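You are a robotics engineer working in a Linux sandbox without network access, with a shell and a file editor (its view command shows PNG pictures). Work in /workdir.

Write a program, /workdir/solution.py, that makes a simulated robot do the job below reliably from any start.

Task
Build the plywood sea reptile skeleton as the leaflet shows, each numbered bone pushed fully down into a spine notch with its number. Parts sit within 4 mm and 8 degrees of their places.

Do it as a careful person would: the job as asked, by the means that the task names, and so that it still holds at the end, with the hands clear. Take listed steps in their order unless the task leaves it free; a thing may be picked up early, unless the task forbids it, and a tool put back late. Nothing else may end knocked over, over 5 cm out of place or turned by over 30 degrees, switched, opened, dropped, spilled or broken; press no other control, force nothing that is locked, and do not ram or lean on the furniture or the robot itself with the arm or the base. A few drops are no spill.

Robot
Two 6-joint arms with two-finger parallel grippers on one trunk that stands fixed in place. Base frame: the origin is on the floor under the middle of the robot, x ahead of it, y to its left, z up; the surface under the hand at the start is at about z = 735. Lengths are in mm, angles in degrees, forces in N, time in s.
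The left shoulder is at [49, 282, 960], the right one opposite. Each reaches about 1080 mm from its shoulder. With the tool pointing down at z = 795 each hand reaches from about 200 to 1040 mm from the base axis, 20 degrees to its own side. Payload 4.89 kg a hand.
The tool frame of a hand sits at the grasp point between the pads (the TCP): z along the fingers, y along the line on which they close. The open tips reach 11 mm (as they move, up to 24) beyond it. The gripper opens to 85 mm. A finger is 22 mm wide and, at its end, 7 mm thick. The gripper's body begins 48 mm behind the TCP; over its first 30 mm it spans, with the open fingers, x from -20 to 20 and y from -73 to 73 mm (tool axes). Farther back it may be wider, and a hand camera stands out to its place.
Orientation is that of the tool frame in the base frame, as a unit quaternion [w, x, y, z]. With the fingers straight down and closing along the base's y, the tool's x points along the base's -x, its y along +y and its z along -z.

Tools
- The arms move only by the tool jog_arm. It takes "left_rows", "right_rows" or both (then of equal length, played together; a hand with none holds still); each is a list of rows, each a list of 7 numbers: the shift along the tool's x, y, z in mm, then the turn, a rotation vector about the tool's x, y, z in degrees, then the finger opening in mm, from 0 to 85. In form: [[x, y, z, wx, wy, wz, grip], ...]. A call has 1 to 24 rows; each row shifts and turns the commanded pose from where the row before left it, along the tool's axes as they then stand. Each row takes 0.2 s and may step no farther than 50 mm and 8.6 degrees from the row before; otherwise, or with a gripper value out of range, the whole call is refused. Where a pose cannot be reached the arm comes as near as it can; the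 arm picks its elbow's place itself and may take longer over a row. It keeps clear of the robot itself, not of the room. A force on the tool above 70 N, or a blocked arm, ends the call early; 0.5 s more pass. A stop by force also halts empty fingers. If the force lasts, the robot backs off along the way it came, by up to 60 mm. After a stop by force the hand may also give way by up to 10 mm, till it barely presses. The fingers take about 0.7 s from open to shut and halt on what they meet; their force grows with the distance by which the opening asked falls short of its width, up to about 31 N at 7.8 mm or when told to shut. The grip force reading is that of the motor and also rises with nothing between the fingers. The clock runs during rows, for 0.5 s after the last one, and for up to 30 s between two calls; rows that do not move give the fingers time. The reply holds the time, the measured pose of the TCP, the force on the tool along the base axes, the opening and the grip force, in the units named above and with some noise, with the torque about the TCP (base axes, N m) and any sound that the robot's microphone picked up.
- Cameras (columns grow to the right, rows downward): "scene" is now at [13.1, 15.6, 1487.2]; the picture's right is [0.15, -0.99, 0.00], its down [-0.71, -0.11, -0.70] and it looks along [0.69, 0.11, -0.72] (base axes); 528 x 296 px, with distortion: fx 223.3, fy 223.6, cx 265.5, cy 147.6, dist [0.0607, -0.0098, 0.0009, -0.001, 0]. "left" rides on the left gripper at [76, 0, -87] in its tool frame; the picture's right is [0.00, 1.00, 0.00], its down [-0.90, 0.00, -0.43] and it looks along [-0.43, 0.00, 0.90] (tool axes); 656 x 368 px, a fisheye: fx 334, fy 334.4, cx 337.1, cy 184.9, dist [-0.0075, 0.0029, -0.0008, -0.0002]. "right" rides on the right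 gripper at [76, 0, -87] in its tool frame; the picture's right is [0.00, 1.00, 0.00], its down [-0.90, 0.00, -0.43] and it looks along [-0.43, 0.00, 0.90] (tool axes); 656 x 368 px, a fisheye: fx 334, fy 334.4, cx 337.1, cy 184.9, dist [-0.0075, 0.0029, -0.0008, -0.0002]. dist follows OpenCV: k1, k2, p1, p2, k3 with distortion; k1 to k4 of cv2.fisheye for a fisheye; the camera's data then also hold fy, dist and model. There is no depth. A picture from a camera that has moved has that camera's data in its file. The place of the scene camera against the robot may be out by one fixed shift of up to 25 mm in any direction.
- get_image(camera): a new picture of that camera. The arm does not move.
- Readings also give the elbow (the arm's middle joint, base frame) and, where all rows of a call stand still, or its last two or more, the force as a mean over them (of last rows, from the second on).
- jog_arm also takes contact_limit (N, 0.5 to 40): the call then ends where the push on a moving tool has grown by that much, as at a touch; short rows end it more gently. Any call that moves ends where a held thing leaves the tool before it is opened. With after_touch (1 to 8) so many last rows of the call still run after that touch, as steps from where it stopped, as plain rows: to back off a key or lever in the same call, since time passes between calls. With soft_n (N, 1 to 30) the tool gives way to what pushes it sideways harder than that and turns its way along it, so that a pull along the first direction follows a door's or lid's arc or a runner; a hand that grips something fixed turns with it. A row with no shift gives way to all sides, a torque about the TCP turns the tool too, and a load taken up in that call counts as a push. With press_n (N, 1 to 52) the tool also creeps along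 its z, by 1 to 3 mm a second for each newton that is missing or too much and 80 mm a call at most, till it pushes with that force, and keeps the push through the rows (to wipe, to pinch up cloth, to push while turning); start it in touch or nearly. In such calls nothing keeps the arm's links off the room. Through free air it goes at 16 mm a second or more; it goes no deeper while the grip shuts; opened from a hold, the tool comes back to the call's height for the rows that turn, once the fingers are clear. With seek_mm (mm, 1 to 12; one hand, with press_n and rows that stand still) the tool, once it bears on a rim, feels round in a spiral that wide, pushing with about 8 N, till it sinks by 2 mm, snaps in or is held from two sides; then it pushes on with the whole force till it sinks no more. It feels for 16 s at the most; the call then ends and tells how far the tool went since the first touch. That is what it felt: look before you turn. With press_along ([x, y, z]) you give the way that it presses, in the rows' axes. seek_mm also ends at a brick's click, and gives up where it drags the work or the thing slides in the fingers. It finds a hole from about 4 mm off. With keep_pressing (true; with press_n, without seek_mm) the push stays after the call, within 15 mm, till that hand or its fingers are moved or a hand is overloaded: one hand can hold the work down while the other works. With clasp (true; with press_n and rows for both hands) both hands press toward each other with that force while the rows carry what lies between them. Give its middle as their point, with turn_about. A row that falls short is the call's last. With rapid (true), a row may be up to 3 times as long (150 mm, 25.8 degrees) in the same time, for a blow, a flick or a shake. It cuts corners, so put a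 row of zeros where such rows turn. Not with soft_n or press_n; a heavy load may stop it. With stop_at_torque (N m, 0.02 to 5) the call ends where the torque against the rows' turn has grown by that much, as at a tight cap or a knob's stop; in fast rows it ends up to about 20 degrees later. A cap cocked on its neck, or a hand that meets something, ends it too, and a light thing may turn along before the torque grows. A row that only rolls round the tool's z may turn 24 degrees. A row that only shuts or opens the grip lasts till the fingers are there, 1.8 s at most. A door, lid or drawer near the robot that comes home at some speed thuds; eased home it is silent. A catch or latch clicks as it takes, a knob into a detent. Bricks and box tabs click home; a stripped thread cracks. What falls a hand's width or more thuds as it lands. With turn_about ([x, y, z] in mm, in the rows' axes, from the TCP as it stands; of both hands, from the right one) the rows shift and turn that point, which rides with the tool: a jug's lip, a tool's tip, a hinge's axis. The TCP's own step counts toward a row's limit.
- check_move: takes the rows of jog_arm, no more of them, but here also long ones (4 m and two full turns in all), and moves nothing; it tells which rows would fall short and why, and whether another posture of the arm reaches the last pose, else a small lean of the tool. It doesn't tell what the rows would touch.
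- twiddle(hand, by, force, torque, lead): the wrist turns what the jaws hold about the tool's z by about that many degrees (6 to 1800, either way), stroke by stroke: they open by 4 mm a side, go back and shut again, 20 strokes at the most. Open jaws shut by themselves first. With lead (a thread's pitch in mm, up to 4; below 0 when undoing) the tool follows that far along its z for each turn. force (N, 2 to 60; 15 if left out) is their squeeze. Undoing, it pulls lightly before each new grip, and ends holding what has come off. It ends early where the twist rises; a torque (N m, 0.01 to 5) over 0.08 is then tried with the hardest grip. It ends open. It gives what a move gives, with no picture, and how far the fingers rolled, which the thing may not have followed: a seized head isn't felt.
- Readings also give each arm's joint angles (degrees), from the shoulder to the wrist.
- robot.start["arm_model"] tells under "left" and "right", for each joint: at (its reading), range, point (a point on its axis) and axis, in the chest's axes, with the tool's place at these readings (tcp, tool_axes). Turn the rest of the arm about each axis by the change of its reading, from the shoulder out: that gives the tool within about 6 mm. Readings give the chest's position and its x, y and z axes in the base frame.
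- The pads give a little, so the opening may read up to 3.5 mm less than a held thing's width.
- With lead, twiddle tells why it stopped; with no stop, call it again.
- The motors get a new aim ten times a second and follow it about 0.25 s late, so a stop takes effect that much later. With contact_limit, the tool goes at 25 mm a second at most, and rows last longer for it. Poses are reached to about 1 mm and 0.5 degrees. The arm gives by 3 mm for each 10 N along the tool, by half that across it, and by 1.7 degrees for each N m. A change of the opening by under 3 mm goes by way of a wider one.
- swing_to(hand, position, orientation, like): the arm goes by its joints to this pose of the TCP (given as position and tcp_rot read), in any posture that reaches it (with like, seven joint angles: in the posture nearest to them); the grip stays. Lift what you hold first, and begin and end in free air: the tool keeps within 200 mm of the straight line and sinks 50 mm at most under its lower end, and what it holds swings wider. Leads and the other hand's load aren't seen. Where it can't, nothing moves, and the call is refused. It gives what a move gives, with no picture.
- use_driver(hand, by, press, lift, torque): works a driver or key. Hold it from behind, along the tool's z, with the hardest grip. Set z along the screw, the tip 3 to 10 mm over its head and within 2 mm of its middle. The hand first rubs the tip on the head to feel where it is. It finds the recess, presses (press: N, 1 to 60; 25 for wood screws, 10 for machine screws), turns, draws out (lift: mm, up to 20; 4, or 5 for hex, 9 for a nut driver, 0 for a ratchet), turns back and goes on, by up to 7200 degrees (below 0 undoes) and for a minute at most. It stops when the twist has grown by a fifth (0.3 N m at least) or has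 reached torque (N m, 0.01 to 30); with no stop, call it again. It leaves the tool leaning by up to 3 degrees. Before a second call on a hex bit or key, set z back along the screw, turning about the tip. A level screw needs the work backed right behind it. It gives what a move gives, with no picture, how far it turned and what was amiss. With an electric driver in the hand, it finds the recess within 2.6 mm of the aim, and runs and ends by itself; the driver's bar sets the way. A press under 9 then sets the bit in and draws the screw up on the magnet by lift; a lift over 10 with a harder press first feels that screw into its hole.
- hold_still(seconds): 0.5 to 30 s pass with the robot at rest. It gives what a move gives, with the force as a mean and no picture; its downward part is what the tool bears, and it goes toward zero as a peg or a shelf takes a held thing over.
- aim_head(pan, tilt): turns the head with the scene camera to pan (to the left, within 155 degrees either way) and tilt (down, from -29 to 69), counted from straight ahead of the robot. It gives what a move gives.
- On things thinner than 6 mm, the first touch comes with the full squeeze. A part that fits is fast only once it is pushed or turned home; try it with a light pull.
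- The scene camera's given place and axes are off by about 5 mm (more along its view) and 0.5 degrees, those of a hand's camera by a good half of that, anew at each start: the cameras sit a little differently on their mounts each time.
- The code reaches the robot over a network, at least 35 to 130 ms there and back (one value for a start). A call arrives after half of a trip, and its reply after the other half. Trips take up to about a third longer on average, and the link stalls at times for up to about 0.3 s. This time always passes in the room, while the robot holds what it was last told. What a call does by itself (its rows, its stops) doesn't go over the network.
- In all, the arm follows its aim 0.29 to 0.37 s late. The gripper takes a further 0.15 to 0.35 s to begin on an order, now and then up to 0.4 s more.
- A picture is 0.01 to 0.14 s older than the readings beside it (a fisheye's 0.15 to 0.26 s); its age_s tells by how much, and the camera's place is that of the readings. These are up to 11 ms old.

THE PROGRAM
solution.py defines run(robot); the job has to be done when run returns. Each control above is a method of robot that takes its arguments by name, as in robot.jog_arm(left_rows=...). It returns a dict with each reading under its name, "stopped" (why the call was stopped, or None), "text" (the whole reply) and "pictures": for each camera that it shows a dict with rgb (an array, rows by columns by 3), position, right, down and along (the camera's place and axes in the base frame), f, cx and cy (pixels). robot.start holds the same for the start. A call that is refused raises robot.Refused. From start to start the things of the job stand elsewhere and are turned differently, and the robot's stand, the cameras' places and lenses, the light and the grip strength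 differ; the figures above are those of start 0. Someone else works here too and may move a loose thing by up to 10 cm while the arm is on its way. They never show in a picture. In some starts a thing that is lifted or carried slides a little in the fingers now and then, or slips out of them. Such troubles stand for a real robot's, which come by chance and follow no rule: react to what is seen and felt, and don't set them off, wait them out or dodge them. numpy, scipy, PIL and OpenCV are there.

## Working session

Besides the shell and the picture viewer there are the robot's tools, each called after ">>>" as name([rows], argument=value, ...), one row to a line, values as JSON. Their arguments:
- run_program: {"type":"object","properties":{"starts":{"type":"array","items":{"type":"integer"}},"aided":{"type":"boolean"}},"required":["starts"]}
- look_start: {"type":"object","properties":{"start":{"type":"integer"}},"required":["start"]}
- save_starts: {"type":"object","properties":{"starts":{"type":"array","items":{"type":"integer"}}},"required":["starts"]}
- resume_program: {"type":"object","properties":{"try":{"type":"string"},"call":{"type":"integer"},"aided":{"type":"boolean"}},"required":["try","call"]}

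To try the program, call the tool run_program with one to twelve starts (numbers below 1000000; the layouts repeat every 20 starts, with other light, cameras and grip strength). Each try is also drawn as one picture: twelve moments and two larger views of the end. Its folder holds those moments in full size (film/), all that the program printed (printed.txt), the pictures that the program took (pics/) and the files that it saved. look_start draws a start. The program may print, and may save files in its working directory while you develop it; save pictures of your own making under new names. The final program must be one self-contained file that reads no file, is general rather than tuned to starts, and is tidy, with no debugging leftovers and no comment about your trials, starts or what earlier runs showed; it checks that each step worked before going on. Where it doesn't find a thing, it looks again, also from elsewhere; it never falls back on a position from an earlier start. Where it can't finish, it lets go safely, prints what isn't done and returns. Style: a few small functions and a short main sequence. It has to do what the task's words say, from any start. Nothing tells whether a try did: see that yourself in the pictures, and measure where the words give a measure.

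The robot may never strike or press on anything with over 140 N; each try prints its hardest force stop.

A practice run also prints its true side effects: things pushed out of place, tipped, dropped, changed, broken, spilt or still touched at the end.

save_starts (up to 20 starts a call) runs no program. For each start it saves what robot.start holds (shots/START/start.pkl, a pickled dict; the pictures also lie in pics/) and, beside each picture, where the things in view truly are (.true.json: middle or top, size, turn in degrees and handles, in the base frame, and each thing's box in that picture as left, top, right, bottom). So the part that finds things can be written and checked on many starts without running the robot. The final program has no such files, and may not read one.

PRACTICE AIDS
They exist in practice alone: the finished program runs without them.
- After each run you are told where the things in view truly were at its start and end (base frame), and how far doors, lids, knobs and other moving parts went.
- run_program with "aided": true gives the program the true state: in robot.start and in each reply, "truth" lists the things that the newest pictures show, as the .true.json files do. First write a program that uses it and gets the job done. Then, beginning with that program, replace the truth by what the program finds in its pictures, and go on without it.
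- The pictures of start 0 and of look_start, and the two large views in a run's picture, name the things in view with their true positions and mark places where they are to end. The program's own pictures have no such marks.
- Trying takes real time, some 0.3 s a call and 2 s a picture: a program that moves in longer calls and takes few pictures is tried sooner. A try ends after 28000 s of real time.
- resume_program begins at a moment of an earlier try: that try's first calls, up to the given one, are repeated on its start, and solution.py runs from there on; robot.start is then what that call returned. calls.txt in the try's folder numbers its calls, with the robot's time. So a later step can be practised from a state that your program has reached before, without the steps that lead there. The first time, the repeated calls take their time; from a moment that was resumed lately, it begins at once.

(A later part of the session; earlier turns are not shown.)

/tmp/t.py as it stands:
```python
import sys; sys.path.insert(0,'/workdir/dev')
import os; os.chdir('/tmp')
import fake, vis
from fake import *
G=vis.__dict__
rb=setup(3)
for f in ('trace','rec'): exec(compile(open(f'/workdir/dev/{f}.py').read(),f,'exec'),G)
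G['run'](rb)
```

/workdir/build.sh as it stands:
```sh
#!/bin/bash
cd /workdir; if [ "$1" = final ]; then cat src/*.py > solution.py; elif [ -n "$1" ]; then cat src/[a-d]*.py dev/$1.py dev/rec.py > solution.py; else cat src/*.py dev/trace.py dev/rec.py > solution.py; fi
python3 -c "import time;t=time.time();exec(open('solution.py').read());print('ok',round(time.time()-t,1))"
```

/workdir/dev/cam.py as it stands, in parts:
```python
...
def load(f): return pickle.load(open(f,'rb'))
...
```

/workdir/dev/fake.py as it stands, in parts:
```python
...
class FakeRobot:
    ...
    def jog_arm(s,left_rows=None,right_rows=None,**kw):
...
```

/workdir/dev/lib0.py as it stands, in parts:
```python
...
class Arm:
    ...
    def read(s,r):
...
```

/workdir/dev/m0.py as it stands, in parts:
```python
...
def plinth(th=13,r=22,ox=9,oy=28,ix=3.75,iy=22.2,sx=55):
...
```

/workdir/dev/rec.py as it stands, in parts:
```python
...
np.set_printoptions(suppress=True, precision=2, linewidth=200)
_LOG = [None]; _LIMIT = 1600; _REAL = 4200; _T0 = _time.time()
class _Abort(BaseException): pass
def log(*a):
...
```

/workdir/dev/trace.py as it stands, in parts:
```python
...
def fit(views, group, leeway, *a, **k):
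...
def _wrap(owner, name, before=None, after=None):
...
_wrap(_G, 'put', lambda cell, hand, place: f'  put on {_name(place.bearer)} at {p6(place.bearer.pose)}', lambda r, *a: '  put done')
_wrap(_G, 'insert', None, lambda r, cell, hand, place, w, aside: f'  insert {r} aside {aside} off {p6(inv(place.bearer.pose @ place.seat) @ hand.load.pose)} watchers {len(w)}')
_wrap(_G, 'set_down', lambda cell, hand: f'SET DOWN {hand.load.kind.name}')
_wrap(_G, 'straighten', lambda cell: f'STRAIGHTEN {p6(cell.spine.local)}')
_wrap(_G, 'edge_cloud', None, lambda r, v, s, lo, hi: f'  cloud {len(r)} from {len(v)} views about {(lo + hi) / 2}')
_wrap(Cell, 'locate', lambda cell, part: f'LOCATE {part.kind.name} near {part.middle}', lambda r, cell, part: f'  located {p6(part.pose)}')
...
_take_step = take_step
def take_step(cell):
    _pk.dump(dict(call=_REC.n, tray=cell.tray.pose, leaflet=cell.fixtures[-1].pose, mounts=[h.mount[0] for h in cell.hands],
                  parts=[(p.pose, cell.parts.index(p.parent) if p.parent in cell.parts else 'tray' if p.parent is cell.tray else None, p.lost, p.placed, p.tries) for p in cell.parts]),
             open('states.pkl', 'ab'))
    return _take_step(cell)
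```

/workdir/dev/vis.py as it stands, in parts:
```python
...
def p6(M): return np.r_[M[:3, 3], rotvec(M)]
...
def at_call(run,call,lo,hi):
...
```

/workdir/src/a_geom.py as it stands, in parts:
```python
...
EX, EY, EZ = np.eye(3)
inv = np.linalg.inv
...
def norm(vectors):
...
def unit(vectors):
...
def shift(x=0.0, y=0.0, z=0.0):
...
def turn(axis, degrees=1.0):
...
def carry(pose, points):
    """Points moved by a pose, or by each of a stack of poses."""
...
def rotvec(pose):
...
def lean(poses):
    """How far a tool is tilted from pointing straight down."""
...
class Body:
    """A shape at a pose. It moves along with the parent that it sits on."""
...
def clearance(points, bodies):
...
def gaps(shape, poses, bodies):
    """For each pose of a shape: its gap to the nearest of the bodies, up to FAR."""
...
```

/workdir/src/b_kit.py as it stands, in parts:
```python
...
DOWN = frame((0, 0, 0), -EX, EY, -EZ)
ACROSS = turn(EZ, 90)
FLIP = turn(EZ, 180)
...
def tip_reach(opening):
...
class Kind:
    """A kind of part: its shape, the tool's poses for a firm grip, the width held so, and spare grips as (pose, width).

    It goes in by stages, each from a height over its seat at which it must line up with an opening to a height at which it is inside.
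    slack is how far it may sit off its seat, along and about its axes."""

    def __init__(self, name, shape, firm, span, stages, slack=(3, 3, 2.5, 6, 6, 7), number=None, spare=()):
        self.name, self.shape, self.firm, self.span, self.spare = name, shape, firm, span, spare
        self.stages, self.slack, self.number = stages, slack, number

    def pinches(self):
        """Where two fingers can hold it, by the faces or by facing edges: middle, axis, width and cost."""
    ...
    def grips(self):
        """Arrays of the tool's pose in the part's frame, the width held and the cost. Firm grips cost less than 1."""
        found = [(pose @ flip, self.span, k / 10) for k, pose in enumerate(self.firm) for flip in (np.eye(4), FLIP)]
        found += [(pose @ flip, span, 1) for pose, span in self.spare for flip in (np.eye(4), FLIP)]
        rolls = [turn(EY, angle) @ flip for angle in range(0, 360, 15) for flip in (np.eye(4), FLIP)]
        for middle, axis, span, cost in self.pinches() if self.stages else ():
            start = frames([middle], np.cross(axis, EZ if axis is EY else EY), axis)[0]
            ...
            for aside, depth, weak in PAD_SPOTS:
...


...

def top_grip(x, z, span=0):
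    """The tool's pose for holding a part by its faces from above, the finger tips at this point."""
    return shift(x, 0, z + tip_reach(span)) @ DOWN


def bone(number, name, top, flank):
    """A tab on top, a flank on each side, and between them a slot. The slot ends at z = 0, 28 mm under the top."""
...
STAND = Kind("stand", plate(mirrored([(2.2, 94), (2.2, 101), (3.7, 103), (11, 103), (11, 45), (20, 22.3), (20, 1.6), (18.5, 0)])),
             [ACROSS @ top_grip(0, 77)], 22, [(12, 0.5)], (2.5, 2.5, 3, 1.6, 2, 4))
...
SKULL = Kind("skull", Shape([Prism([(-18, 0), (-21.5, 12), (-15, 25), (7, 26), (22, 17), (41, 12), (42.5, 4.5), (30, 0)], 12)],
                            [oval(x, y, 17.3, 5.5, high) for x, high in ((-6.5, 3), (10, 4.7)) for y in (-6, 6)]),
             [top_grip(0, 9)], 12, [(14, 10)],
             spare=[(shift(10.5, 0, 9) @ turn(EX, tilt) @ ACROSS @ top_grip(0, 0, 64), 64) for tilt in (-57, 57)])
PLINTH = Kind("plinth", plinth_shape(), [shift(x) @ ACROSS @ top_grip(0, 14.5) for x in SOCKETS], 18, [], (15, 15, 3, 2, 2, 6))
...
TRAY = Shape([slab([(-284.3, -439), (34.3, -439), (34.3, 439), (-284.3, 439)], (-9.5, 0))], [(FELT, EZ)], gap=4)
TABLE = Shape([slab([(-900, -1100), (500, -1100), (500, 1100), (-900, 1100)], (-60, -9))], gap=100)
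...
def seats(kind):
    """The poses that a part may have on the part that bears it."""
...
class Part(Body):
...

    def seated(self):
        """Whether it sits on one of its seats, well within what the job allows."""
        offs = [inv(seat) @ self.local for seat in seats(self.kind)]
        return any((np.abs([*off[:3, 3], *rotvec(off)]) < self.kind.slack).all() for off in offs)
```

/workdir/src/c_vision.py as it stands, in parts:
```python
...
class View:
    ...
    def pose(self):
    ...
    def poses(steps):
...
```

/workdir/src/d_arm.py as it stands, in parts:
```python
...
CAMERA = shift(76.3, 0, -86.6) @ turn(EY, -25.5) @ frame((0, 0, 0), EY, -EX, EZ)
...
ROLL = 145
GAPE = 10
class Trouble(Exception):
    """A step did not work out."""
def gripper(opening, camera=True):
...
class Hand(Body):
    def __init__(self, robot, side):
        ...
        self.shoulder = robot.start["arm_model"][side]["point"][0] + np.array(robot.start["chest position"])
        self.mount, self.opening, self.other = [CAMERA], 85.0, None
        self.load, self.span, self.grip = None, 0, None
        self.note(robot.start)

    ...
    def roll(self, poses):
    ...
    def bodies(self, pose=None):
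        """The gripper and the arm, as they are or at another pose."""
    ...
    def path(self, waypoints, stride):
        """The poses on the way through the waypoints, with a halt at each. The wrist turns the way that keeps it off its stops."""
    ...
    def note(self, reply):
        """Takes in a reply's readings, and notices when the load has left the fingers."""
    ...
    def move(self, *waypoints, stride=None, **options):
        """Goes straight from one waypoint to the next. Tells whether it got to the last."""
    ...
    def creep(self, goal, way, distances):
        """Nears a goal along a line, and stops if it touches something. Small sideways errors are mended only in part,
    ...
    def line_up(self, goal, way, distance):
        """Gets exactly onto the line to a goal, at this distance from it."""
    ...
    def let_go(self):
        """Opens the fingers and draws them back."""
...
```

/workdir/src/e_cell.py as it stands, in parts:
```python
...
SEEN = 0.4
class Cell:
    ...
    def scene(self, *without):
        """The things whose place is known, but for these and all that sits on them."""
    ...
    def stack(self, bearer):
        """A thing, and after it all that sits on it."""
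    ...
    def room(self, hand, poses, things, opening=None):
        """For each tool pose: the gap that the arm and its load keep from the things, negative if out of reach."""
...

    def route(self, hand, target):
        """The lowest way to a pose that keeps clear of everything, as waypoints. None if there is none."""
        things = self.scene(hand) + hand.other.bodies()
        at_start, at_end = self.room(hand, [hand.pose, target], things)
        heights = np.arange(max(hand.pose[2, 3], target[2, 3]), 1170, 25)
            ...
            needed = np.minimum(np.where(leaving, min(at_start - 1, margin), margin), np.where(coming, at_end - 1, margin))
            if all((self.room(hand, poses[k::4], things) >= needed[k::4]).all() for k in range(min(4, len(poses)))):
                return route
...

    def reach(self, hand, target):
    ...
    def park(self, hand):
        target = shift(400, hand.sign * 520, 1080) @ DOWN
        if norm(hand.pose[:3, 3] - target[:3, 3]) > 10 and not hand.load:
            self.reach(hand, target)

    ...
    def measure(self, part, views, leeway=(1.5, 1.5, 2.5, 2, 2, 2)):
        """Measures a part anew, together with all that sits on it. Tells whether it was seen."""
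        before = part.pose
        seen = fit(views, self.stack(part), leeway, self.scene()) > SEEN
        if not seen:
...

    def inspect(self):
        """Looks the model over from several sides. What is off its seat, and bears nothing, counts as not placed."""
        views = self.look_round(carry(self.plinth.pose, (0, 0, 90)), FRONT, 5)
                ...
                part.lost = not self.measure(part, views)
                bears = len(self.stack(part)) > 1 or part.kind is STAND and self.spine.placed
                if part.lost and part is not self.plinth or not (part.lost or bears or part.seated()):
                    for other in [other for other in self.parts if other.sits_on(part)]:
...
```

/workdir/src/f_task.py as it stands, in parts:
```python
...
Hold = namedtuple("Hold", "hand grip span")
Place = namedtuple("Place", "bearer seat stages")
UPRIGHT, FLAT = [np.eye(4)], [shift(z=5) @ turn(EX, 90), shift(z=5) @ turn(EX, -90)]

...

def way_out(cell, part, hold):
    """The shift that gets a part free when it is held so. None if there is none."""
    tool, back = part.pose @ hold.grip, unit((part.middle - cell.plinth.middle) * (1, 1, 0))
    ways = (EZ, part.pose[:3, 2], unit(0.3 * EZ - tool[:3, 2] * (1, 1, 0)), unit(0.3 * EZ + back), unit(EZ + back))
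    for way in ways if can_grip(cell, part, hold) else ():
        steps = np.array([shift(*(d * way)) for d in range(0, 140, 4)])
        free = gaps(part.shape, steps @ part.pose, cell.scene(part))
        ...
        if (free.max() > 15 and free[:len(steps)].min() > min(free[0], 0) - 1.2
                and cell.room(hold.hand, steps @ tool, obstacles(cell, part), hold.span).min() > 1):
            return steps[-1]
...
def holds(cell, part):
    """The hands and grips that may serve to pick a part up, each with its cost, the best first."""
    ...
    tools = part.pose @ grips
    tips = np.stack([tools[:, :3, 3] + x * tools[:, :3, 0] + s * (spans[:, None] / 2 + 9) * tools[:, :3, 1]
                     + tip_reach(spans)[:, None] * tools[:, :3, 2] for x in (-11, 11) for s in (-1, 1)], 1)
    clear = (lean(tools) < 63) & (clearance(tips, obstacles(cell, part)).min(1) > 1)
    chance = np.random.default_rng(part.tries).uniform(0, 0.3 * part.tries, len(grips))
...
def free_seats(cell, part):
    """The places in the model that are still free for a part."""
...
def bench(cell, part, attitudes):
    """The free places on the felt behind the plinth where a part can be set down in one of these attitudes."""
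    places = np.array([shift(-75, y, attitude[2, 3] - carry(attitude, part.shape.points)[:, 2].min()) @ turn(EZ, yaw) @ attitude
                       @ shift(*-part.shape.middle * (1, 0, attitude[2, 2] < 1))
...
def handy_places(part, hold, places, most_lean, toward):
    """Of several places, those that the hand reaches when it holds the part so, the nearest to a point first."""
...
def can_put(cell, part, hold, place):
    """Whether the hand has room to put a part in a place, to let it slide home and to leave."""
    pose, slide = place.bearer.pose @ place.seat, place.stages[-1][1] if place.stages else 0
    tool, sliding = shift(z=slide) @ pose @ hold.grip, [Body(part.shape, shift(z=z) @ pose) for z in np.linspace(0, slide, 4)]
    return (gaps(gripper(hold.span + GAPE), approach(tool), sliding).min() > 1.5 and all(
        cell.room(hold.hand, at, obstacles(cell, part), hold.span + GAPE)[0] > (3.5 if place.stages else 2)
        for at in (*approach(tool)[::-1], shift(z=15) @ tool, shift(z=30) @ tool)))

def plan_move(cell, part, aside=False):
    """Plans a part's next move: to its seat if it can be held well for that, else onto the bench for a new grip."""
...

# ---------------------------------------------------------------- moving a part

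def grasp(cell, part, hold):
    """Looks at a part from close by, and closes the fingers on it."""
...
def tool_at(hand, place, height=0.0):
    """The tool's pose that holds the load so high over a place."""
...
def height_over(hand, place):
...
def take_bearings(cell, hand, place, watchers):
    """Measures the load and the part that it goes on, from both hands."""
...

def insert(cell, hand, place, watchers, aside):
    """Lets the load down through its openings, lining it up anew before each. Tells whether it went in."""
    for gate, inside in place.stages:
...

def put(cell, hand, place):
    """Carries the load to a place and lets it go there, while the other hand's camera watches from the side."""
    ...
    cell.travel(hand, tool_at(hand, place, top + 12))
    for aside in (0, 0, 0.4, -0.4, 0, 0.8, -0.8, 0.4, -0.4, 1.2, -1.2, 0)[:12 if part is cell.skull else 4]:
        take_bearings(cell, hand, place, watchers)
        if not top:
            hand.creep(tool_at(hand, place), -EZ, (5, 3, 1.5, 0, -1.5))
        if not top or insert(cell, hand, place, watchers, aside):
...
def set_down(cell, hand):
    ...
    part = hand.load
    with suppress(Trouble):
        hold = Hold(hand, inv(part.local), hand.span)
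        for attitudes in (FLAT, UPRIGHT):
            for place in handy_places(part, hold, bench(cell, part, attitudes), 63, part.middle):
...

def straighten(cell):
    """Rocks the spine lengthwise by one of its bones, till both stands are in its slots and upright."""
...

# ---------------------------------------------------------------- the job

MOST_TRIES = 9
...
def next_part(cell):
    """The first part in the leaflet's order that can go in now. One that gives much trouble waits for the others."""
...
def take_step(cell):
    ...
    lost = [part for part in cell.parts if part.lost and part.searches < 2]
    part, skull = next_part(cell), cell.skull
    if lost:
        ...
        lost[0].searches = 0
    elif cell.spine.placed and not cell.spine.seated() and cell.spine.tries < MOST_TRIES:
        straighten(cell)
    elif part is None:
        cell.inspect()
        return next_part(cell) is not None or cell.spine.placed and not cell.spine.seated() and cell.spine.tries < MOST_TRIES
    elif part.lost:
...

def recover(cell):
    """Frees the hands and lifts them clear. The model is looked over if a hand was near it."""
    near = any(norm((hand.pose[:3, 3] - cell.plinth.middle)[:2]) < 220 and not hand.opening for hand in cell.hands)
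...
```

View /workdir/v/a.png

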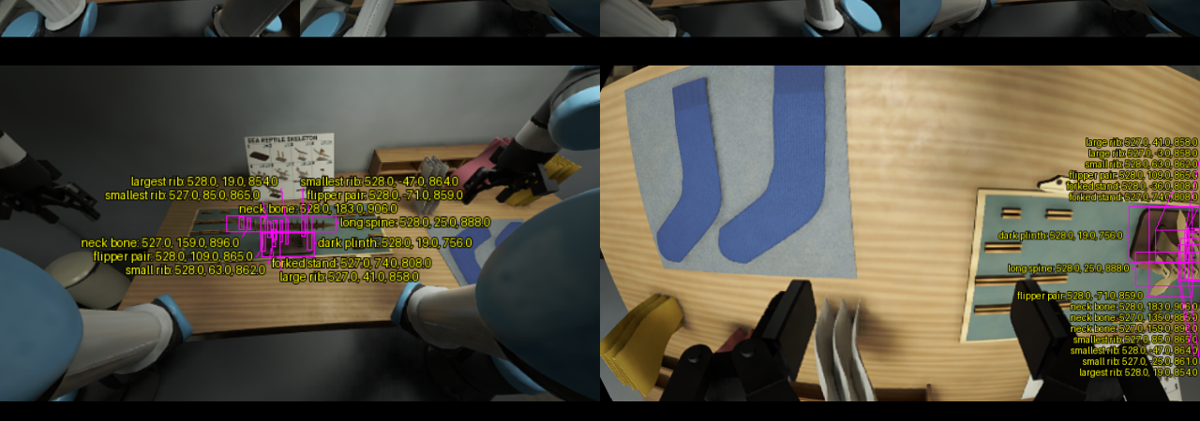

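```bash
cd /workdir; python3 - <<'E'
def edit(p,*pairs):
    s=open(p).read()
    for a,b in pairs:
        assert s.count(a)==1,(p,a,s.count(a))
        s=s.replace(a,b)
    open(p,'w').write(s)
edit('src/b_kit.py',
('[top_grip(0, 9)], 12, [(14, 10)],','[top_grip(0, 9)], 12, [(14, 9.5), (9.5, 5.5), (5.5, 1.2)],'),
('''    def seated(self):
        """Whether it sits on one of its seats, well within what the job allows."""''','''    def seated(self, times=1):
        """Whether it sits on one of its seats, within so many times its slack."""'''),
('< self.kind.slack).all()','< np.multiply(times, self.kind.slack)).all()'))
edit('src/d_arm.py',
('''        self.mount, self.opening, self.other = [CAMERA], 85.0, None
''','''        self.mount, self.opening, self.other = [CAMERA], 85.0, None
        self.rest = shift(400, self.sign * 520, 1080) @ DOWN
'''))
edit('src/e_cell.py',
('''    def route(self, hand, target):
        """The lowest way to a pose that keeps clear of everything, as waypoints. None if there is none."""
        things = self.scene(hand) + hand.other.bodies()
        at_start, at_end = self.room(hand, [hand.pose, target], things)''','''    def route(self, hand, target, other_at=None, opening=None):
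        """The lowest way to a pose that keeps clear of everything, as waypoints. None if there is none."""
        things = self.scene(hand) + hand.other.bodies(other_at)
        at_start, at_end = self.room(hand, [hand.pose, target], things, opening)'''),
('self.room(hand, poses[k::4], things) >=','self.room(hand, poses[k::4], things, opening) >='),
('''        target = shift(400, hand.sign * 520, 1080) @ DOWN
        if norm(hand.pose[:3, 3] - target[:3, 3]) > 10 and not hand.load:
            self.reach(hand, target)''','''        if norm((hand.pose - hand.rest)[:3, 3]) > 10 and not hand.load:
            self.reach(hand, hand.rest)'''),
('''        """Measures a part anew, together with all that sits on it. Tells whether it was seen."""
        before = part.pose
        seen = fit(views, self.stack(part), leeway, self.scene()) > SEEN''','''        """Measures a part anew, the spine together with its bones. Tells whether it was seen."""
        before = part.pose
        seen = fit(views, self.stack(part) if part is self.spine else [part], leeway, self.scene()) > SEEN'''),
('''What is off its seat, and bears nothing, counts as not placed."""''','''What is off its seat counts as not placed, unless it is joined to others."""'''),
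('''                bears = len(self.stack(part)) > 1 or part.kind is STAND and self.spine.placed
                if part.lost and part is not self.plinth or not (part.lost or bears or part.seated()):''','''                joined = len(self.stack(part)) > 1 or part.kind is STAND and self.spine.placed or part is self.skull and part.seated(3)
                if part.lost and part is not self.plinth or not (part.lost or joined or part.seated()):'''))
s=open('src/f_task.py').read()
a=s.index('UPRIGHT, FLAT ='); b=s.index('def way_out')
s=s[:a]+'''UPRIGHT, FLAT = [np.eye(4)], [turn(EX, 90), turn(EX, -90)]


def approach(tool):
    """The tool's poses on its way to a grip, the farthest first."""
    return np.array([tool @ shift(z=-d) for d in np.linspace(45 + lean(tool) / 2, 0, 6)])


def obstacles(cell, part, hand):
    """What a hand at work on a part must keep off. Its finger tips may touch what things lie on."""
    return hand.other.bodies(hand.other.rest) + [
        Body(thing.shape, shift(z=-3) @ thing.pose) if thing.shape in (TRAY, TABLE, PLINTH.shape) else thing for thing in cell.scene(part)]


def can_grip(cell, part, hold, pose):
    """Whether the hand can get hold of a part that has this pose."""
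    tool, body, things = pose @ hold.grip, [Body(part.shape, pose)], obstacles(cell, part, hold.hand)
    return (lean(tool) < 63 and hold.hand.roll(tool)[0] < ROLL and gaps(gripper(hold.span + 1), tool, body)[0] > -0.7
            and gaps(gripper(hold.span + GAPE), approach(tool), body).min() > 1.5
            and all(cell.room(hold.hand, at, things, hold.span + GAPE)[0] > 1.5 for at in approach(tool)[::-1]))


'''+s[b:]
open('src/f_task.py','w').write(s)
edit('src/f_task.py',
('''    for way in ways if can_grip(cell, part, hold) else ():
''','''    if not (can_grip(cell, part, hold, part.pose) and cell.route(hand, approach(tool)[0], hand.other.rest, hold.span + GAPE)):
        return None
    for way in ways:
'''),
('''    tool, back = part.pose @ hold.grip, unit(''','''    hand, tool, back = hold.hand, part.pose @ hold.grip, unit('''),
('cell.room(hold.hand, steps @ tool, obstacles(cell, part), hold.span)','cell.room(hand, steps @ tool, obstacles(cell, part, hand), hold.span)'),
('clearance(tips, obstacles(cell, part)).min(1) > 1)','clearance(tips, cell.scene(part)).min(1) > -2)'),
('''shift(-75, y, attitude[2, 3] - carry(attitude''','''shift(-75, y, -carry(attitude'''),
('''    pose, slide = place.bearer.pose @ place.seat, place.stages[-1][1] if place.stages else 0
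''','''    pose, slide = place.bearer.pose @ place.seat, place.stages[-1][1] if place.stages else 3
'''),
('cell.room(hold.hand, at, obstacles(cell, part), hold.span + GAPE)[0] > (3.5 if place.stages else 2)','cell.room(hold.hand, at, obstacles(cell, part, hold.hand), hold.span + GAPE)[0] > 3.5'),
)
s=open('src/f_task.py').read()
a=s.index('def plan_move'); b=s.index('# ---------------------------------------------------------------- moving a part')
s=s[:a]+'''def regrip_places(cell, part, home, attitudes):
    """The places on the bench from which a part can be taken up with a grip that leads to its seat."""
    places, (grips, spans, costs) = bench(cell, part, attitudes), part.kind.grips
    suits = (lean(grips) < 63) & (costs < 1 if attitudes is UPRIGHT else (np.abs(grips[:, 1, 2]) > 0.45) & (np.abs(grips[:, 1, 1]) < 0.1))
    tried = (Hold(hand, grips[k], spans[k]) for k in np.argsort(costs + lean(grips) / 30) if suits[k] for hand in cell.hands)
    final = list(islice((hold for hold in tried if any(
        can_put(cell, part, hold, place) for place in handy_places(part, hold, home, 63, part.middle))), 10))
    fine = [any(can_grip(cell, part, hold, cell.tray.pose @ seat) for hold in final) for seat in places.seat]
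    return places._replace(seat=places.seat[fine])


def destinations(cell, part, aside):
    """Where a part may go next, the best first, each with the most that the grip may cost and lean there."""
    home, upright_cost = free_seats(cell, part), 9 if part is cell.skull else 1
    if aside:
        yield bench(cell, part, UPRIGHT), upright_cost, 63
    else:
        yield home, 1, 10
        yield regrip_places(cell, part, home, UPRIGHT), upright_cost, 63
        yield home, 9, 63
        yield regrip_places(cell, part, home, FLAT), 9, 63
        yield home, 9, 100
    yield bench(cell, part, FLAT), 9, 63


def plan_move(cell, part, aside=False):
    """Plans a part's next move: to its seat if it can be held well for that, else onto the bench for a new grip."""
    options, toward = holds(cell, part), carry(cell.tray.pose, (0 if aside else -212, 100 * (part is cell.skull), 0))
    exit_with = lru_cache(None)(lambda k: way_out(cell, part, options[k][1]))
    for places, most_cost, most_lean in destinations(cell, part, aside):
        for k, (cost, hold) in enumerate(options if len(places.seat) else ()):
            for place in handy_places(part, hold, places, most_lean, toward) if cost < most_cost else ():
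                if exit_with(k) is not None and can_put(cell, part, hold, place):
                    return hold, exit_with(k), place
    raise Trouble(f"no hand can get at the {part.kind.name}")


'''+s[b:]
a=s.index('def insert'); b=s.index('def put(')
s=s[:a]+'''def hook_on(cell, hand, place, side):
    """Starts the skull on its tab. Its pocket has no lead-in, so it is tilted, the lower lip is brought down beside the tab
    and against it, and the skull is righted about that lip."""
    def tool(side, gap, depth, tilt):
        lip = shift(0, -side * (2 + gap), place.stages[0][0] - depth) @ turn(EX, side * tilt) @ shift(0, side * 2.2, 0)
        return tool_at(hand, place._replace(seat=place.seat @ lip))

    things, down = cell.scene(hand) + hand.other.bodies(), -place.bearer.pose[:3, 2]
    side = next((s for s in (side, -side) if cell.room(hand, [tool(s, 2, -12, tilt) for tilt in (16, 32)], things).min() > 5), 0)
    if side and hand.move(tool(side, 2, -8, 32), stride=8):
        hand.line_up(tool(side, 2, 1.3, 32), down, 4)
        hand.creep(tool(side, 2, 1.3, 32), down, (1.5, 0))
        for step in ((-0.6, 1.4, 32), (-1.5, 2.3, 22), (-2.3, 3.2, 12), (-1.5, 4, 5), (0, 4.5, 0)):
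            hand.move(tool(side, *step), stride=1.5)
    return bool(side)


def insert(cell, hand, place, watchers, attempt):
    """Lets the load down through its openings, lining it up anew before each. Tells whether it went in."""
    for stage, (gate, inside) in enumerate(place.stages):
        goal, down = tool_at(hand, place), -place.bearer.pose[:3, 2]
        if not (hand.load is cell.skull and stage == 0 and hook_on(cell, hand, place, hand.sign * (-1) ** attempt)):
            if height_over(hand, place) > gate + 2:
                hand.creep(goal, down, [gate + 3])
                hand.line_up(goal, down, gate + 2)
            for _ in range(2):
                if hand.creep(goal, down, np.linspace(height_over(hand, place), inside, 4)[1:]):
                    break
        take_bearings(cell, hand, place, watchers)
        if height_over(hand, place) > gate - 2:
            return False
    if hand.load.kind.number:
        hand.line_up(tool_at(hand, place), down, inside)
    return True


'''+s[b:]
a=s.index('def straighten'); b=s.index('# ---------------------------------------------------------------- the job')
s=s[:a]+'''def take_hold(cell, parts):
    """Closes a hand firmly on the first of these parts that it can get at."""
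    for part in parts:
        for cost, hold in holds(cell, part):
            if cost < 1 and can_grip(cell, part, hold, part.pose):
                grasp(cell, part, hold)
                return hold.hand
    raise Trouble("no hand can get at the model to set it right")


def straighten(cell):
    """Rocks the spine lengthwise by one of its bones, till both stands are in its slots and upright."""
    hand, along = take_hold(cell, sorted(cell.stack(cell.spine)[1:], key=lambda bone: abs(bone.local[0, 3]))), cell.plinth.pose[:3, 0]
    middle = shift(*-cell.spine.local[0, 3] * along) @ hand.pose
    hand.move(*[shift(*x * along) @ middle for x in (5, -5, 0)], stride=2.5)
    hand.let_go()


def press_home(cell):
    """Sets the skull straight and lets it down, when it has stuck part-way on its tab."""
    hand, seat = take_hold(cell, [cell.skull]), cell.spine.pose @ seats(SKULL)[0]
    goal = seat @ inv(cell.skull.pose) @ hand.pose
    hand.move(shift(z=(cell.skull.pose - seat)[2, 3]) @ goal, goal, stride=1.5)
    hand.let_go()
    cell.skull.pose = seat


'''+s[b:]
open('src/f_task.py','w').write(s)
edit('src/f_task.py',
('''    for aside in (0, 0, 0.4, -0.4, 0, 0.8, -0.8, 0.4, -0.4, 1.2, -1.2, 0)[:12 if part is cell.skull else 4]:''','''    for attempt in range(8 if part is cell.skull else 4):'''),
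('insert(cell, hand, place, watchers, aside):\n            break','insert(cell, hand, place, watchers, attempt):\n            break'),
('(5, 3, 1.5, 0, -1.5)','(6, 4, 2, 0.5, -1.5)'),
('''def take_step(cell):''','''def askew(cell):
    """The part that is joined to the model but must be set right there, if there is one."""
    return next((part for part in (cell.spine, cell.skull) if part.placed and not part.seated() and part.tries < MOST_TRIES), None)


def take_step(cell):'''),
('''    elif cell.spine.placed and not cell.spine.seated() and cell.spine.tries < MOST_TRIES:
        straighten(cell)
''','''    elif crooked:
        crooked.tries += 1
        (press_home if crooked is skull else straighten)(cell)
        cell.inspect()
'''),
('part, skull = next_part(cell), cell.skull','part, crooked, skull = next_part(cell), askew(cell), cell.skull'),
('''        return next_part(cell) is not None or cell.spine.placed and not cell.spine.seated() and cell.spine.tries < MOST_TRIES''','''        return bool(next_part(cell) or askew(cell))'''),
('''            recover(cell)
''','''            with suppress(Trouble):
                recover(cell)
'''))
edit('dev/trace.py',("w, aside: f'  insert {r} aside {aside}","w, aside: f'  insert {r} attempt {aside}"),
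("_wrap(_G, 'edge_cloud'","_wrap(_G, 'press_home', lambda cell: f'PRESS HOME {p6(cell.skull.local)}')\n_wrap(_G, 'regrip_places', None, lambda r, c, p, h, a: f'  regrip places {len(r.seat)} {len(a)}')\n_wrap(_G, 'edge_cloud'"))
E
cat > dev/t34.py <<'E'
from vis import *
for call,k in ((888,18),(347,5),(319,5),(440,5)):
    V,cell=at_call('015_start11',call,call-5,call); part=cell.parts[k]; part.tries=1; part.lost=False
    for i in range(3):
        t=time.time(); hold,lift,place=plan_move(cell,part)
        print(call,hold.hand.side,round(hold.span),round(lean(part.pose@hold.grip)),round(lean(place.seat@hold.grip)),p6(place.seat).round(),place.bearer is cell.tray,round(time.time()-t,1))
        if place.stages: break
        part.pose=place.bearer.pose@place.seat
E
./py dev/t34.py
```

```text
Traceback (most recent call last):
  File "/workdir/dev/t34.py", line 5, in <module>
    t=time.time(); hold,lift,place=plan_move(cell,part)
                                   ~~~~~~~~~^^^^^^^^^^^
  File "/workdir/src/f_task.py", line 130, in plan_move
    raise Trouble(f"no hand can get at the {part.kind.name}")
vis.Trouble: no hand can get at the skull
```

```bash
cd /workdir; cat > dev/t37.py <<'E'
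from vis import *
V,cell=at_call('015_start11',888,880,888); part=cell.skull; part.tries=1
print(p6(inv(cell.tray.pose)@part.pose), part.pose[:3,:3].round(2))
H=holds(cell,part); print(len(H))
up=bench(cell,part,UPRIGHT); print(len(up.seat))
for cost,h in H[:14]:
    tool=part.pose@h.grip
    print(h.hand.side,round(cost,1),round(h.span),lean(tool).round(),h.hand.roll(tool).round(),can_grip(cell,part,h,part.pose),cell.room(h.hand,approach(tool),obstacles(cell,part,h.hand),h.span+GAPE).round(1),bool(cell.route(h.hand,approach(tool)[0],h.hand.other.rest,h.span+GAPE)),way_out(cell,part,h) is not None,len(handy_places(part,h,up,63,part.middle)))
E
./py dev/t37.py
```

```text
[-285.67 -299.89   -3.3    68.13  -70.77  -69.36] [[-0.02 -0.   -1.  ]
 [-1.    0.02  0.02]
 [ 0.02  1.   -0.  ]]
50
22
right 1.0 64 33.0 [1.] False [-25.  -25.  -25.  -25.  -25.    4.8] False False 7
left 1.0 64 33.0 [55.] False [-11.5 -10.8 -10.8 -10.8  -6.5  -3.5] False False 10
left 1.0 64 33.0 [125.] False [-11.5 -10.8 -10.8 -10.8  -6.5  -3.5] False False 10
right 2.9 17 1.0 [74.] False [25.  18.6 13.8  9.4  4.4 -4.7] True False 0
right 2.9 17 1.0 [76.] False [25.  18.7 14.5 11.7  4.2 -4.7] True False 0
right 2.9 17 31.0 [87.] False [25.  23.6 17.5 13.5  3.9 -4.6] True False 0
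right 2.9 17 31.0 [93.] False [25.  23.6 17.5 13.5  3.9 -4.6] True False 0
right 2.9 17 1.0 [104.] False [25.  18.7 14.5 11.7  4.2 -4.7] True False 0
right 3.0 15 31.0 [88.] False [25.  22.8 17.7 13.1  4.  -4.5] True False 0
right 3.0 15 31.0 [87.] False [25.  23.6 17.9 13.1  2.8 -4.3] True False 0
right 3.0 15 1.0 [105.] False [25.  18.7 14.5 11.3  4.3 -4.7] True False 0
right 2.9 17 1.0 [106.] False [25.  18.6 13.8  9.4  4.4 -4.7] True False 0
right 3.0 15 1.0 [75.] False [25.  18.7 14.5 11.3  4.3 -4.7] True False 0
right 3.0 15 1.0 [73.] False [25.  18.7 14.6 10.1  4.5 -4.6] True False 0
```

```bash
cd /workdir; cat > dev/ed.py <<'E'
def edit(p,*pairs):
    s=open(p).read()
    for a,b in pairs:
        assert s.count(a)==1,(p,a,s.count(a))
        s=s.replace(a,b)
    open(p,'w').write(s)
E
python3 - <<'E'
import sys; sys.path.insert(0,'dev')
from ed import edit
edit('src/b_kit.py',
("the width held so, and spare grips as (pose, width).","the width held so, and spare pinches."),
("        found += [(pose @ flip, span, 1) for pose, span in self.spare for flip in (np.eye(4), FLIP)]\n",""),
("in self.pinches() if self.stages else ():","in (*self.spare, *self.pinches()) if self.stages else ():"),
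("def top_grip(x, z, span=0):","def top_grip(x, z):"),("z + tip_reach(span)) @ DOWN","z + 24) @ DOWN"),
("spare=[(shift(10.5, 0, 9) @ turn(EX, tilt) @ ACROSS @ top_grip(0, 0, 64), 64) for tilt in (-57, 57)])","spare=[(np.array([10.5, y, 10.5]), EX, 64, 0) for y in (-2.4, 2.4)])"))
E
./py dev/t34.py
```

```text
888 right 64 15 15 [-86.  78.   6.  90.   0.   0.] True 14.7
888 left 15 0 90 [200.   0.  75.   0.   0.   0.] False 28.6
347 right 9 30 30 [ -83.   -8.    2.  -42. -101.  101.] True 43.0
347 right 9 30 30 [ -83.   -8.    2.  -42. -101.  101.] True 44.7
347 right 9 30 30 [ -83.   -8.    2.  -42. -101.  101.] True 40.3
319 right 9 0 0 [ -83.   -8.    2.  -42. -101.  101.] True 32.1
319 right 9 30 30 [ -83.   -8.    2.  -42. -101.  101.] True 43.8
319 right 9 30 30 [ -83.   -8.    2.  -42. -101.  101.] True 41.5
440 right 9 15 15 [-83.  -8.   2.  85. -35. -35.] True 38.7
440 right 9 30 30 [-83.  -8.   2.  85. -35. -35.] True 43.1
440 right 9 30 30 [-83.  -8.   2.  85. -35. -35.] True 50.9
```

```bash
cd /workdir; cat > dev/t38.py <<'E'
from vis import *
for call,k in ((347,5),(888,18)):
  V,cell=at_call('015_start11',call,call-5,call); part=cell.parts[k]; part.tries=1; home=free_seats(cell,part)
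  grips,spans,costs=part.kind.grips
  for attitudes in (UPRIGHT,FLAT):
    t=time.time(); places=bench(cell,part,attitudes)
    suits = (lean(grips) < 63) & (costs < 1 if attitudes is UPRIGHT else (np.abs(grips[:, 1, 2]) > 0.45) & (np.abs(grips[:, 1, 1]) < 0.1))
    tried = (Hold(hand, grips[k], spans[k]) for k in np.argsort(costs + lean(grips) / 30) if suits[k] for hand in cell.hands)
    final = list(islice((hold for hold in tried if any(can_put(cell, part, hold, place) for place in handy_places(part, hold, home, 63, part.middle))), 10))
    print(len(grips),suits.sum(),len(places.seat),round(time.time()-t,1))
    for h in final: print('  ',h.hand.side,round(h.span),lean(h.grip).round(),carry(h.grip,(0,0,24)).round(1),sum(can_grip(cell, part, h, cell.tray.pose @ s) for s in places.seat),round(time.time()-t,1))
E
./py dev/t38.py
```

```text
29378 2 44 0.5
   left 14 0.0 [ 0.   0.  14.5] 34 3.8
   right 14 0.0 [ 0.   0.  14.5] 33 6.1
   left 14 0.0 [ 0.   0.  14.5] 34 8.8
   right 14 0.0 [ 0.   0.  14.5] 33 11.2
29378 1632 64 9.1
   left 14 30.0 [-0.2  1.4 12.8] 0 9.4
   right 14 30.0 [-0.2  1.4 12.8] 0 9.7
   left 14 30.0 [-0.2  1.4 12.8] 0 10.1
   right 14 30.0 [-0.2  1.4 12.8] 0 10.5
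   left 14 30.0 [-0.2  1.4 19.3] 0 11.0
   right 14 30.0 [-0.2  1.4 19.3] 0 11.4
   left 14 30.0 [-0.2 -2.7 14.4] 0 11.9
   right 14 30.0 [-0.2 -2.7 14.4] 0 12.4
   left 14 30.0 [-0.2  7.7 20.4] 0 12.9
   right 14 30.0 [-0.2  7.7 20.4] 0 13.2
8354 2 22 0.4
   left 12 0.0 [0. 0. 9.] 12 1.6
   right 12 0.0 [0. 0. 9.] 13 2.8
   left 12 0.0 [0. 0. 9.] 13 4.0
   right 12 0.0 [0. 0. 9.] 14 5.2
8354 144 48 2.8
```

```bash
cd /workdir; python3 - <<'E'
import sys; sys.path.insert(0,'dev')
from ed import edit
s=open('src/f_task.py').read()
a=s.index('def regrip_places'); b=s.index('# ---------------------------------------------------------------- moving a part')
s=s[:a]+'''def regrip_places(cell, part, attitudes, goal):
    """The places on the bench from which a part can be taken up with a grip that leads to a goal."""
    places, (grips, spans, costs) = bench(cell, part, attitudes), part.kind.grips
    depth = (finger_tips(grips, spans)[..., 1] * np.sign(grips[:, 1:2, 2])).max(1) - part.shape.high[1]
    suits = costs < 1 if attitudes is UPRIGHT else (lean(grips) < 63) & (np.abs(grips[:, 1, 2]) > 0.45) & (depth < 1.3)
    tried = (Hold(hand, grips[k], spans[k]) for k in np.argsort(costs + lean(grips) / 30) if suits[k] for hand in cell.hands)
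    final = list(islice((hold for hold in tried if any(
        can_put(cell, part, hold, place) for place in handy_places(part, hold, goal, 63, part.middle))), 12))
    fine = [any(can_grip(cell, part, hold, cell.tray.pose @ seat) for hold in final) for seat in places.seat]
    return places._replace(seat=places.seat[fine])


def destinations(cell, part, aside):
    """Where a part may go next, the best first, each with the most that the grip may cost and lean there.
    Only the skull is broad enough to be stood up with a weak grip."""
    home, broad = free_seats(cell, part), part is cell.skull
    if not aside:
        yield home, 1, 10
    upright = bench(cell, part, UPRIGHT) if aside else regrip_places(cell, part, UPRIGHT, home)
    yield upright, 9 if broad else 1, 63
    if not broad:
        yield home, 9, 63
    yield regrip_places(cell, part, FLAT, upright if broad else home), 9, 63
    if not aside:
        yield home, 9, 100
    yield bench(cell, part, FLAT), 9, 63


def plan_move(cell, part, aside=False):
    """Plans a part's next move: to its seat if it can be held well for that, else onto the bench for a new grip."""
    options, toward = holds(cell, part), carry(cell.tray.pose, (0 if aside else -212, 100 * (part is cell.skull), 0))
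    grippable = lru_cache(None)(lambda k: can_grip(cell, part, options[k][1], part.pose))
    exit_with = lru_cache(None)(lambda k: way_out(cell, part, options[k][1]))
    for places, most_cost, most_lean in destinations(cell, part, aside):
        for k, (cost, hold) in enumerate(options if len(places.seat) else ()):
            for place in handy_places(part, hold, places, most_lean, toward) if cost < most_cost else ():
                if grippable(k) and can_put(cell, part, hold, place) and exit_with(k) is not None:
                    return hold, exit_with(k), place
    raise Trouble(f"no hand can get at the {part.kind.name}")


'''+s[b:]
open('src/f_task.py','w').write(s)
edit('src/f_task.py',
('''    if not (can_grip(cell, part, hold, part.pose) and cell.route(hand, approach(tool)[0], hand.other.rest, hold.span + GAPE)):
        return None
    for way in ways:
''','''    for way in ways if cell.route(hand, approach(tool)[0], hand.other.rest, hold.span + GAPE) else ():
'''),
('''"""The shift that gets a part free when it is held so. None if there is none."""''','''"""The shift that gets a part free when it is held so. None if there is none, or no way for the hand to come."""'''),
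('''    tips = np.stack([tools[:, :3, 3] + x * tools[:, :3, 0] + s * (spans[:, None] / 2 + 9) * tools[:, :3, 1]
                     + tip_reach(spans)[:, None] * tools[:, :3, 2] for x in (-11, 11) for s in (-1, 1)], 1)
    clear = (lean(tools) < 63) & (clearance(tips, cell.scene(part))''','''    clear = (lean(tools) < 63) & (clearance(finger_tips(tools, spans), cell.scene(part))'''),
('''def obstacles(''','''def finger_tips(tools, spans):
    """The corners of the finger tips, for each of several tool poses and the width to be held there."""
    return carry(tools, np.stack([np.column_stack([x + 0 * spans, s * (spans / 2 + 9), tip_reach(spans)]) for x in (-11, 11) for s in (-1, 1)], 1))


def obstacles('''))
edit('dev/trace.py',("lambda r, c, p, h, a: f'  regrip","lambda r, c, p, a, h: f'  regrip"))
E
./py dev/t34.py
```

```text
888 right 64 15 15 [ -58.  193.    6.   42. -101. -101.] True 18.2
888 left 64 60 30 [-86. 130.   0.   0.   0.   0.] True 7.8
888 left 12 0 0 [200.   0.  75.   0.   0.   0.] False 0.5
347 right 9 30 30 [ -75.  118.    2.   -0. -127.  127.] True 20.1
347 left 14 45 45 [-22.   0.  26.   0.   0.  90.] False 5.8
319 right 9 0 0 [ -75.  118.    2.   -0. -127.  127.] True 17.6
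319 left 14 45 45 [-22.   0.  26.   0.   0.  90.] False 6.1
440 right 9 15 15 [-75. 118.   2.  90.   0.   0.] True 18.3
440 left 14 30 60 [-22.   0.  26.  -0.  -0. -90.] False 5.1
```

```bash
cd /workdir; python3 - <<'E'
import sys; sys.path.insert(0,'dev')
from ed import edit
edit('src/f_task.py',
('''np.argsort(costs + lean(grips) / 30) if suits[k] for hand in cell.hands)
    final = list(islice((hold for hold in tried if any(
        can_put(cell, part, hold, place) for place in handy_places(part, hold, goal, 63, part.middle))), 12))
    fine = [any(can_grip(cell, part, hold, cell.tray.pose @ seat) for hold in final) for seat in places.seat]
''','''np.argsort(costs - lean(grips) / 40) if suits[k] for hand in cell.hands)
    final = (hold for hold in tried if any(can_put(cell, part, hold, at) for at in handy_places(part, hold, goal, 63, part.middle)))
    fine = np.zeros(len(places.seat), bool)
    for hold in islice(final, 16):
        fine[~fine] = [can_grip(cell, part, hold, cell.tray.pose @ seat) for seat in places.seat[~fine]]
        if fine.sum() > 10:
            break
'''))
s=open('dev/trace.py').read()
s+='''

# forced drops and repeated skull insertions
DROPS, REPEATS = 0, 0
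_rng = np.random.default_rng(int(_time.time() * 1000) % 2 ** 31)
_drop_picks = set(); _picks = [0]; _left = [None]
_pick = pick
def pick(cell, part, hold, lift):
    if not _picks[0]: _drop_picks.update(_rng.choice(np.arange(2, 20), DROPS, replace=False).tolist())
    _pick(cell, part, hold, lift); _picks[0] += 1
    _left[0] = _rng.uniform(0, 550) if _picks[0] in _drop_picks else None
_move = Hand.move
def _dropping_move(self, *waypoints, **k):
    if self.load and _left[0] is not None and not k:
        poses = self.path(waypoints, 30); run_ = np.cumsum(norm(np.diff(np.vstack([self.pose[:3, 3], poses[:, :3, 3]]), axis=0)))
        if run_[-1] > _left[0] or norm(poses[-1][:3, 3] - _CELL[0].plinth.middle) < 260 and poses[-1][2, 3] > 880:
            poses = poses[:max(1, min(np.searchsorted(run_, _left[0]), len(poses) - 1) + 1)]; _left[0] = None
            steps = inv(np.concatenate([[self.pose], poses[:-1]])) @ poses
            rows = [[*s[:3, 3].tolist(), *rotvec(s).tolist(), 0.0] for s in steps]
            for r in rows[-3:]: r[6] = self.span + 14.0
            rows += [[0, 0, 0, 0, 0, 0, self.span + 14.0]] * 3
            log('FORCED DROP', self.load.kind.name, 'at', poses[-1][:3, 3])
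            for f in range(0, len(rows), 24): self.robot.jog_arm(**{self.side + '_rows': rows[f:f + 24]})
            self.note(self.robot.jog_arm(**{self.side + '_rows': [[0, 0, 0, 0, 0, 0, 0.0]]}))
            return _move(self, *waypoints, **k)
        _left[0] -= run_[-1]
    return _move(self, *waypoints, **k)
Hand.move = _dropping_move
_CELL = [None]
_insert = insert
def insert(cell, hand, place, watchers, attempt):
    if hand.load is cell.skull and not attempt:
        for k in range(REPEATS):
            _insert(cell, hand, place._replace(stages=place.stages[:1]), watchers, k)
            hand.move(shift(z=19 - height_over(hand, place)) @ hand.pose, stride=6)
            take_bearings(cell, hand, place, watchers)
    return _insert(cell, hand, place, watchers, attempt)
_survey = Cell.survey
def _survey2(cell): _CELL[0] = cell; _survey(cell)
Cell.survey = _survey2
'''
s=s.replace("DROPS, REPEATS = 0, 0","DROPS, REPEATS = 1, 5")
s=s.replace("_wrap(_G, 'set_down'","""_hook = hook_on
def hook_on(cell, hand, place, side):
    mv = hand.move
    def move(*a, **k):
        r = mv(*a, **k); M = inv(place.bearer.pose @ place.seat) @ hand.load.pose; s = np.sign(rotvec(M)[0]) if abs(rotvec(M)[0]) > 3 else side
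        lip = carry(M, (0, -s * 2.2, 0)); log(f'     hook tilt {rotvec(M)[0]:.1f} gap {-s * lip[1] - 2:.2f} depth {14 - lip[2]:.2f} x {lip[0]:.1f}'); return r
    hand.move = move
    try: return _hook(cell, hand, place, side)
    finally: del hand.move
_wrap(_G, 'set_down'""")
open('dev/trace.py','w').write(s)
E
./py dev/t34.py; sed -i 's/_LIMIT = 1600/_LIMIT = 1750/' dev/rec.py; ./build.sh; sed -i 's/^for f in .*/for f in ("trace","rec"): exec(compile(open(f"\/workdir\/dev\/{f}.py").read().replace("DROPS, REPEATS = 1","DROPS, REPEATS = 0"),f,"exec"),G)/' /tmp/t.py;  ./py /tmp/t.py; grep -A14 "hook" /tmp/log.txt | cut -c1-150 | head -24; rm /tmp/states.pkl
```

```text
888 right 64 15 15 [ -58.  193.    6.   42. -101. -101.] True 15.5
888 left 64 60 30 [-64. 195.   0.   0.   0. 180.] True 7.4
888 left 12 0 0 [200.   0.  75.   0.   0.   0.] False 0.5
347 right 9 30 30 [ -75.  -12.    2.   -0. -127.  127.] True 13.2
347 left 14 45 45 [-22.   0.  26.   0.   0.  90.] False 4.5
319 right 9 0 0 [ -75.  -12.    2.   -0. -127.  127.] True 11.2
319 left 14 45 45 [-22.   0.  26.   0.   0.  90.] False 4.2
440 right 9 15 15 [-83.  -8.   2.  85. -35. -35.] True 17.6
440 right 9 30 30 [-83.  -8.   2.  85. -35. -35.] True 20.1
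440 right 9 30 30 [-83.  -8.   2.  85. -35. -35.] True 20.1Traceback (most recent call last):
  File "<string>", line 1, in <module>
    import time;t=time.time();exec(open('solution.py').read());print('ok',round(time.time()-t,1))
                              ~~~~^^^^^^^^^^^^^^^^^^^^^^^^^^^^
  File "<string>", line 1472, in <module>
NameError: name '_time' is not defined. Did you mean: 'time'?
Traceback (most recent call last):
  File "/tmp/t.py", line 7, in <module>
    for f in ("trace","rec"): exec(compile(open(f"/workdir/dev/{f}.py").read().replace("DROPS, REPEATS = 1","DROPS, REPEATS = 0"),f,"exec"),G)
                              ~~~~^^^^^^^^^^^^^^^^^^^^^^^^^^^^^^^^^^^^^^^^^^^^^^^^^^^^^^^^^^^^^^^^^^^^^^^^^^^^^^^^^^^^^^^^^^^^^^^^^^^^^^^^^^^^
  File "trace", line 65, in <module>
    for kind, x, y in RACK:
    
NameError: name '_time' is not defined. Did you mean: 'time'?
rm: cannot remove '/tmp/states.pkl': No such file or directory
```

```bash
cd /workdir; python3 - <<'E'
import sys; sys.path.insert(0,'dev')
from ed import edit
edit('src/f_task.py',
('''    final = (hold for hold in tried if any(can_put(cell, part, hold, at) for at in handy_places(part, hold, goal, 63, part.middle)))
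    fine = np.zeros(len(places.seat), bool)
    for hold in islice(final, 16):
        fine[~fine] = [can_grip(cell, part, hold, cell.tray.pose @ seat) for seat in places.seat[~fine]]
        if fine.sum() > 10:
            break
''','''    final = (hold for hold in tried if any(can_put(cell, part, hold, at) for at in handy_places(part, hold, goal, 63, part.middle)))
    final = list(islice(final, 16))
    fine = [any(can_grip(cell, part, hold, cell.tray.pose @ seat) for hold in final) for seat in places.seat]
'''))
edit('dev/trace.py',("_rng = np","import time as _time\n_rng = np"))
E
cat > dev/t38.py <<'E'
from vis import *
V,cell=at_call('015_start11',888,883,888); part=cell.skull; part.tries=1
grips,spans,costs=part.kind.grips; goal=bench(cell,part,UPRIGHT); places=bench(cell,part,FLAT)
depth = (finger_tips(grips, spans)[..., 1] * np.sign(grips[:, 1:2, 2])).max(1) - part.shape.high[1]
suits=(lean(grips) < 63) & (np.abs(grips[:, 1, 2]) > 0.45) & (depth < 1.3)
for k in [k for k in np.argsort(costs - lean(grips) / 40) if suits[k]][:24]:
    h=Hold(cell.hands[0],grips[k],spans[k])
    print(round(h.span),round(costs[k],1),lean(h.grip).round(),carry(h.grip,(0,0,tip_reach(h.span))).round(1),(h.grip[2,0]).round(1),sum(can_put(cell, part, h, at) for at in handy_places(part, h, goal, 63, part.middle)),sum(can_grip(cell, part, h, cell.tray.pose @ s) for s in places.seat))
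E
./py dev/t38.py
```

```text
64 2.1 60.0 [10.5 -0.   9.1] -0.9 0 14
64 2.1 60.0 [10.5 -0.   9.1] 0.9 2 8
64 2.1 60.0 [10.5  1.1  2.8] -0.9 0 14
64 2.1 60.0 [10.5  1.1  2.8] 0.9 0 8
64 2.1 60.0 [10.5 -1.1  2.8] 0.9 0 8
64 2.1 60.0 [10.5 -1.1  2.8] -0.9 0 14
64 2.1 60.0 [10.5  0.   9.1] 0.9 2 8
64 2.1 60.0 [10.5  0.   9.1] -0.9 0 14
64 2.1 45.0 [10.5  3.1  2.7] 0.7 0 2
64 2.1 45.0 [10.5  3.1  2.7] -0.7 0 9
64 2.1 45.0 [10.5 -3.1  2.7] -0.7 0 9
64 2.1 45.0 [10.5 -3.1  2.7] 0.7 0 2
64 2.6 60.0 [10.5 -0.1  1.5] 0.9 0 8
64 2.6 60.0 [10.5  4.7  1.5] 0.9 0 8
64 2.6 60.0 [10.5 -0.1  1.5] -0.9 0 14
64 2.6 60.0 [10.5  4.7  1.5] -0.9 0 14
64 2.6 60.0 [10.5 -4.7  1.5] -0.9 0 14
64 2.6 60.0 [10.5 -4.7  1.5] 0.9 0 8
64 2.6 60.0 [10.5  0.1  1.5] -0.9 0 14
64 2.6 60.0 [10.5  0.1  1.5] 0.9 0 8
64 2.1 30.0 [10.5  5.1  3.2] -0.5 2 7
64 2.1 30.0 [10.5  5.1  3.2] 0.5 7 0
64 2.1 30.0 [10.5 -5.1  3.2] 0.5 8 0
64 2.1 30.0 [10.5 -5.1  3.2] -0.5 2 7
```

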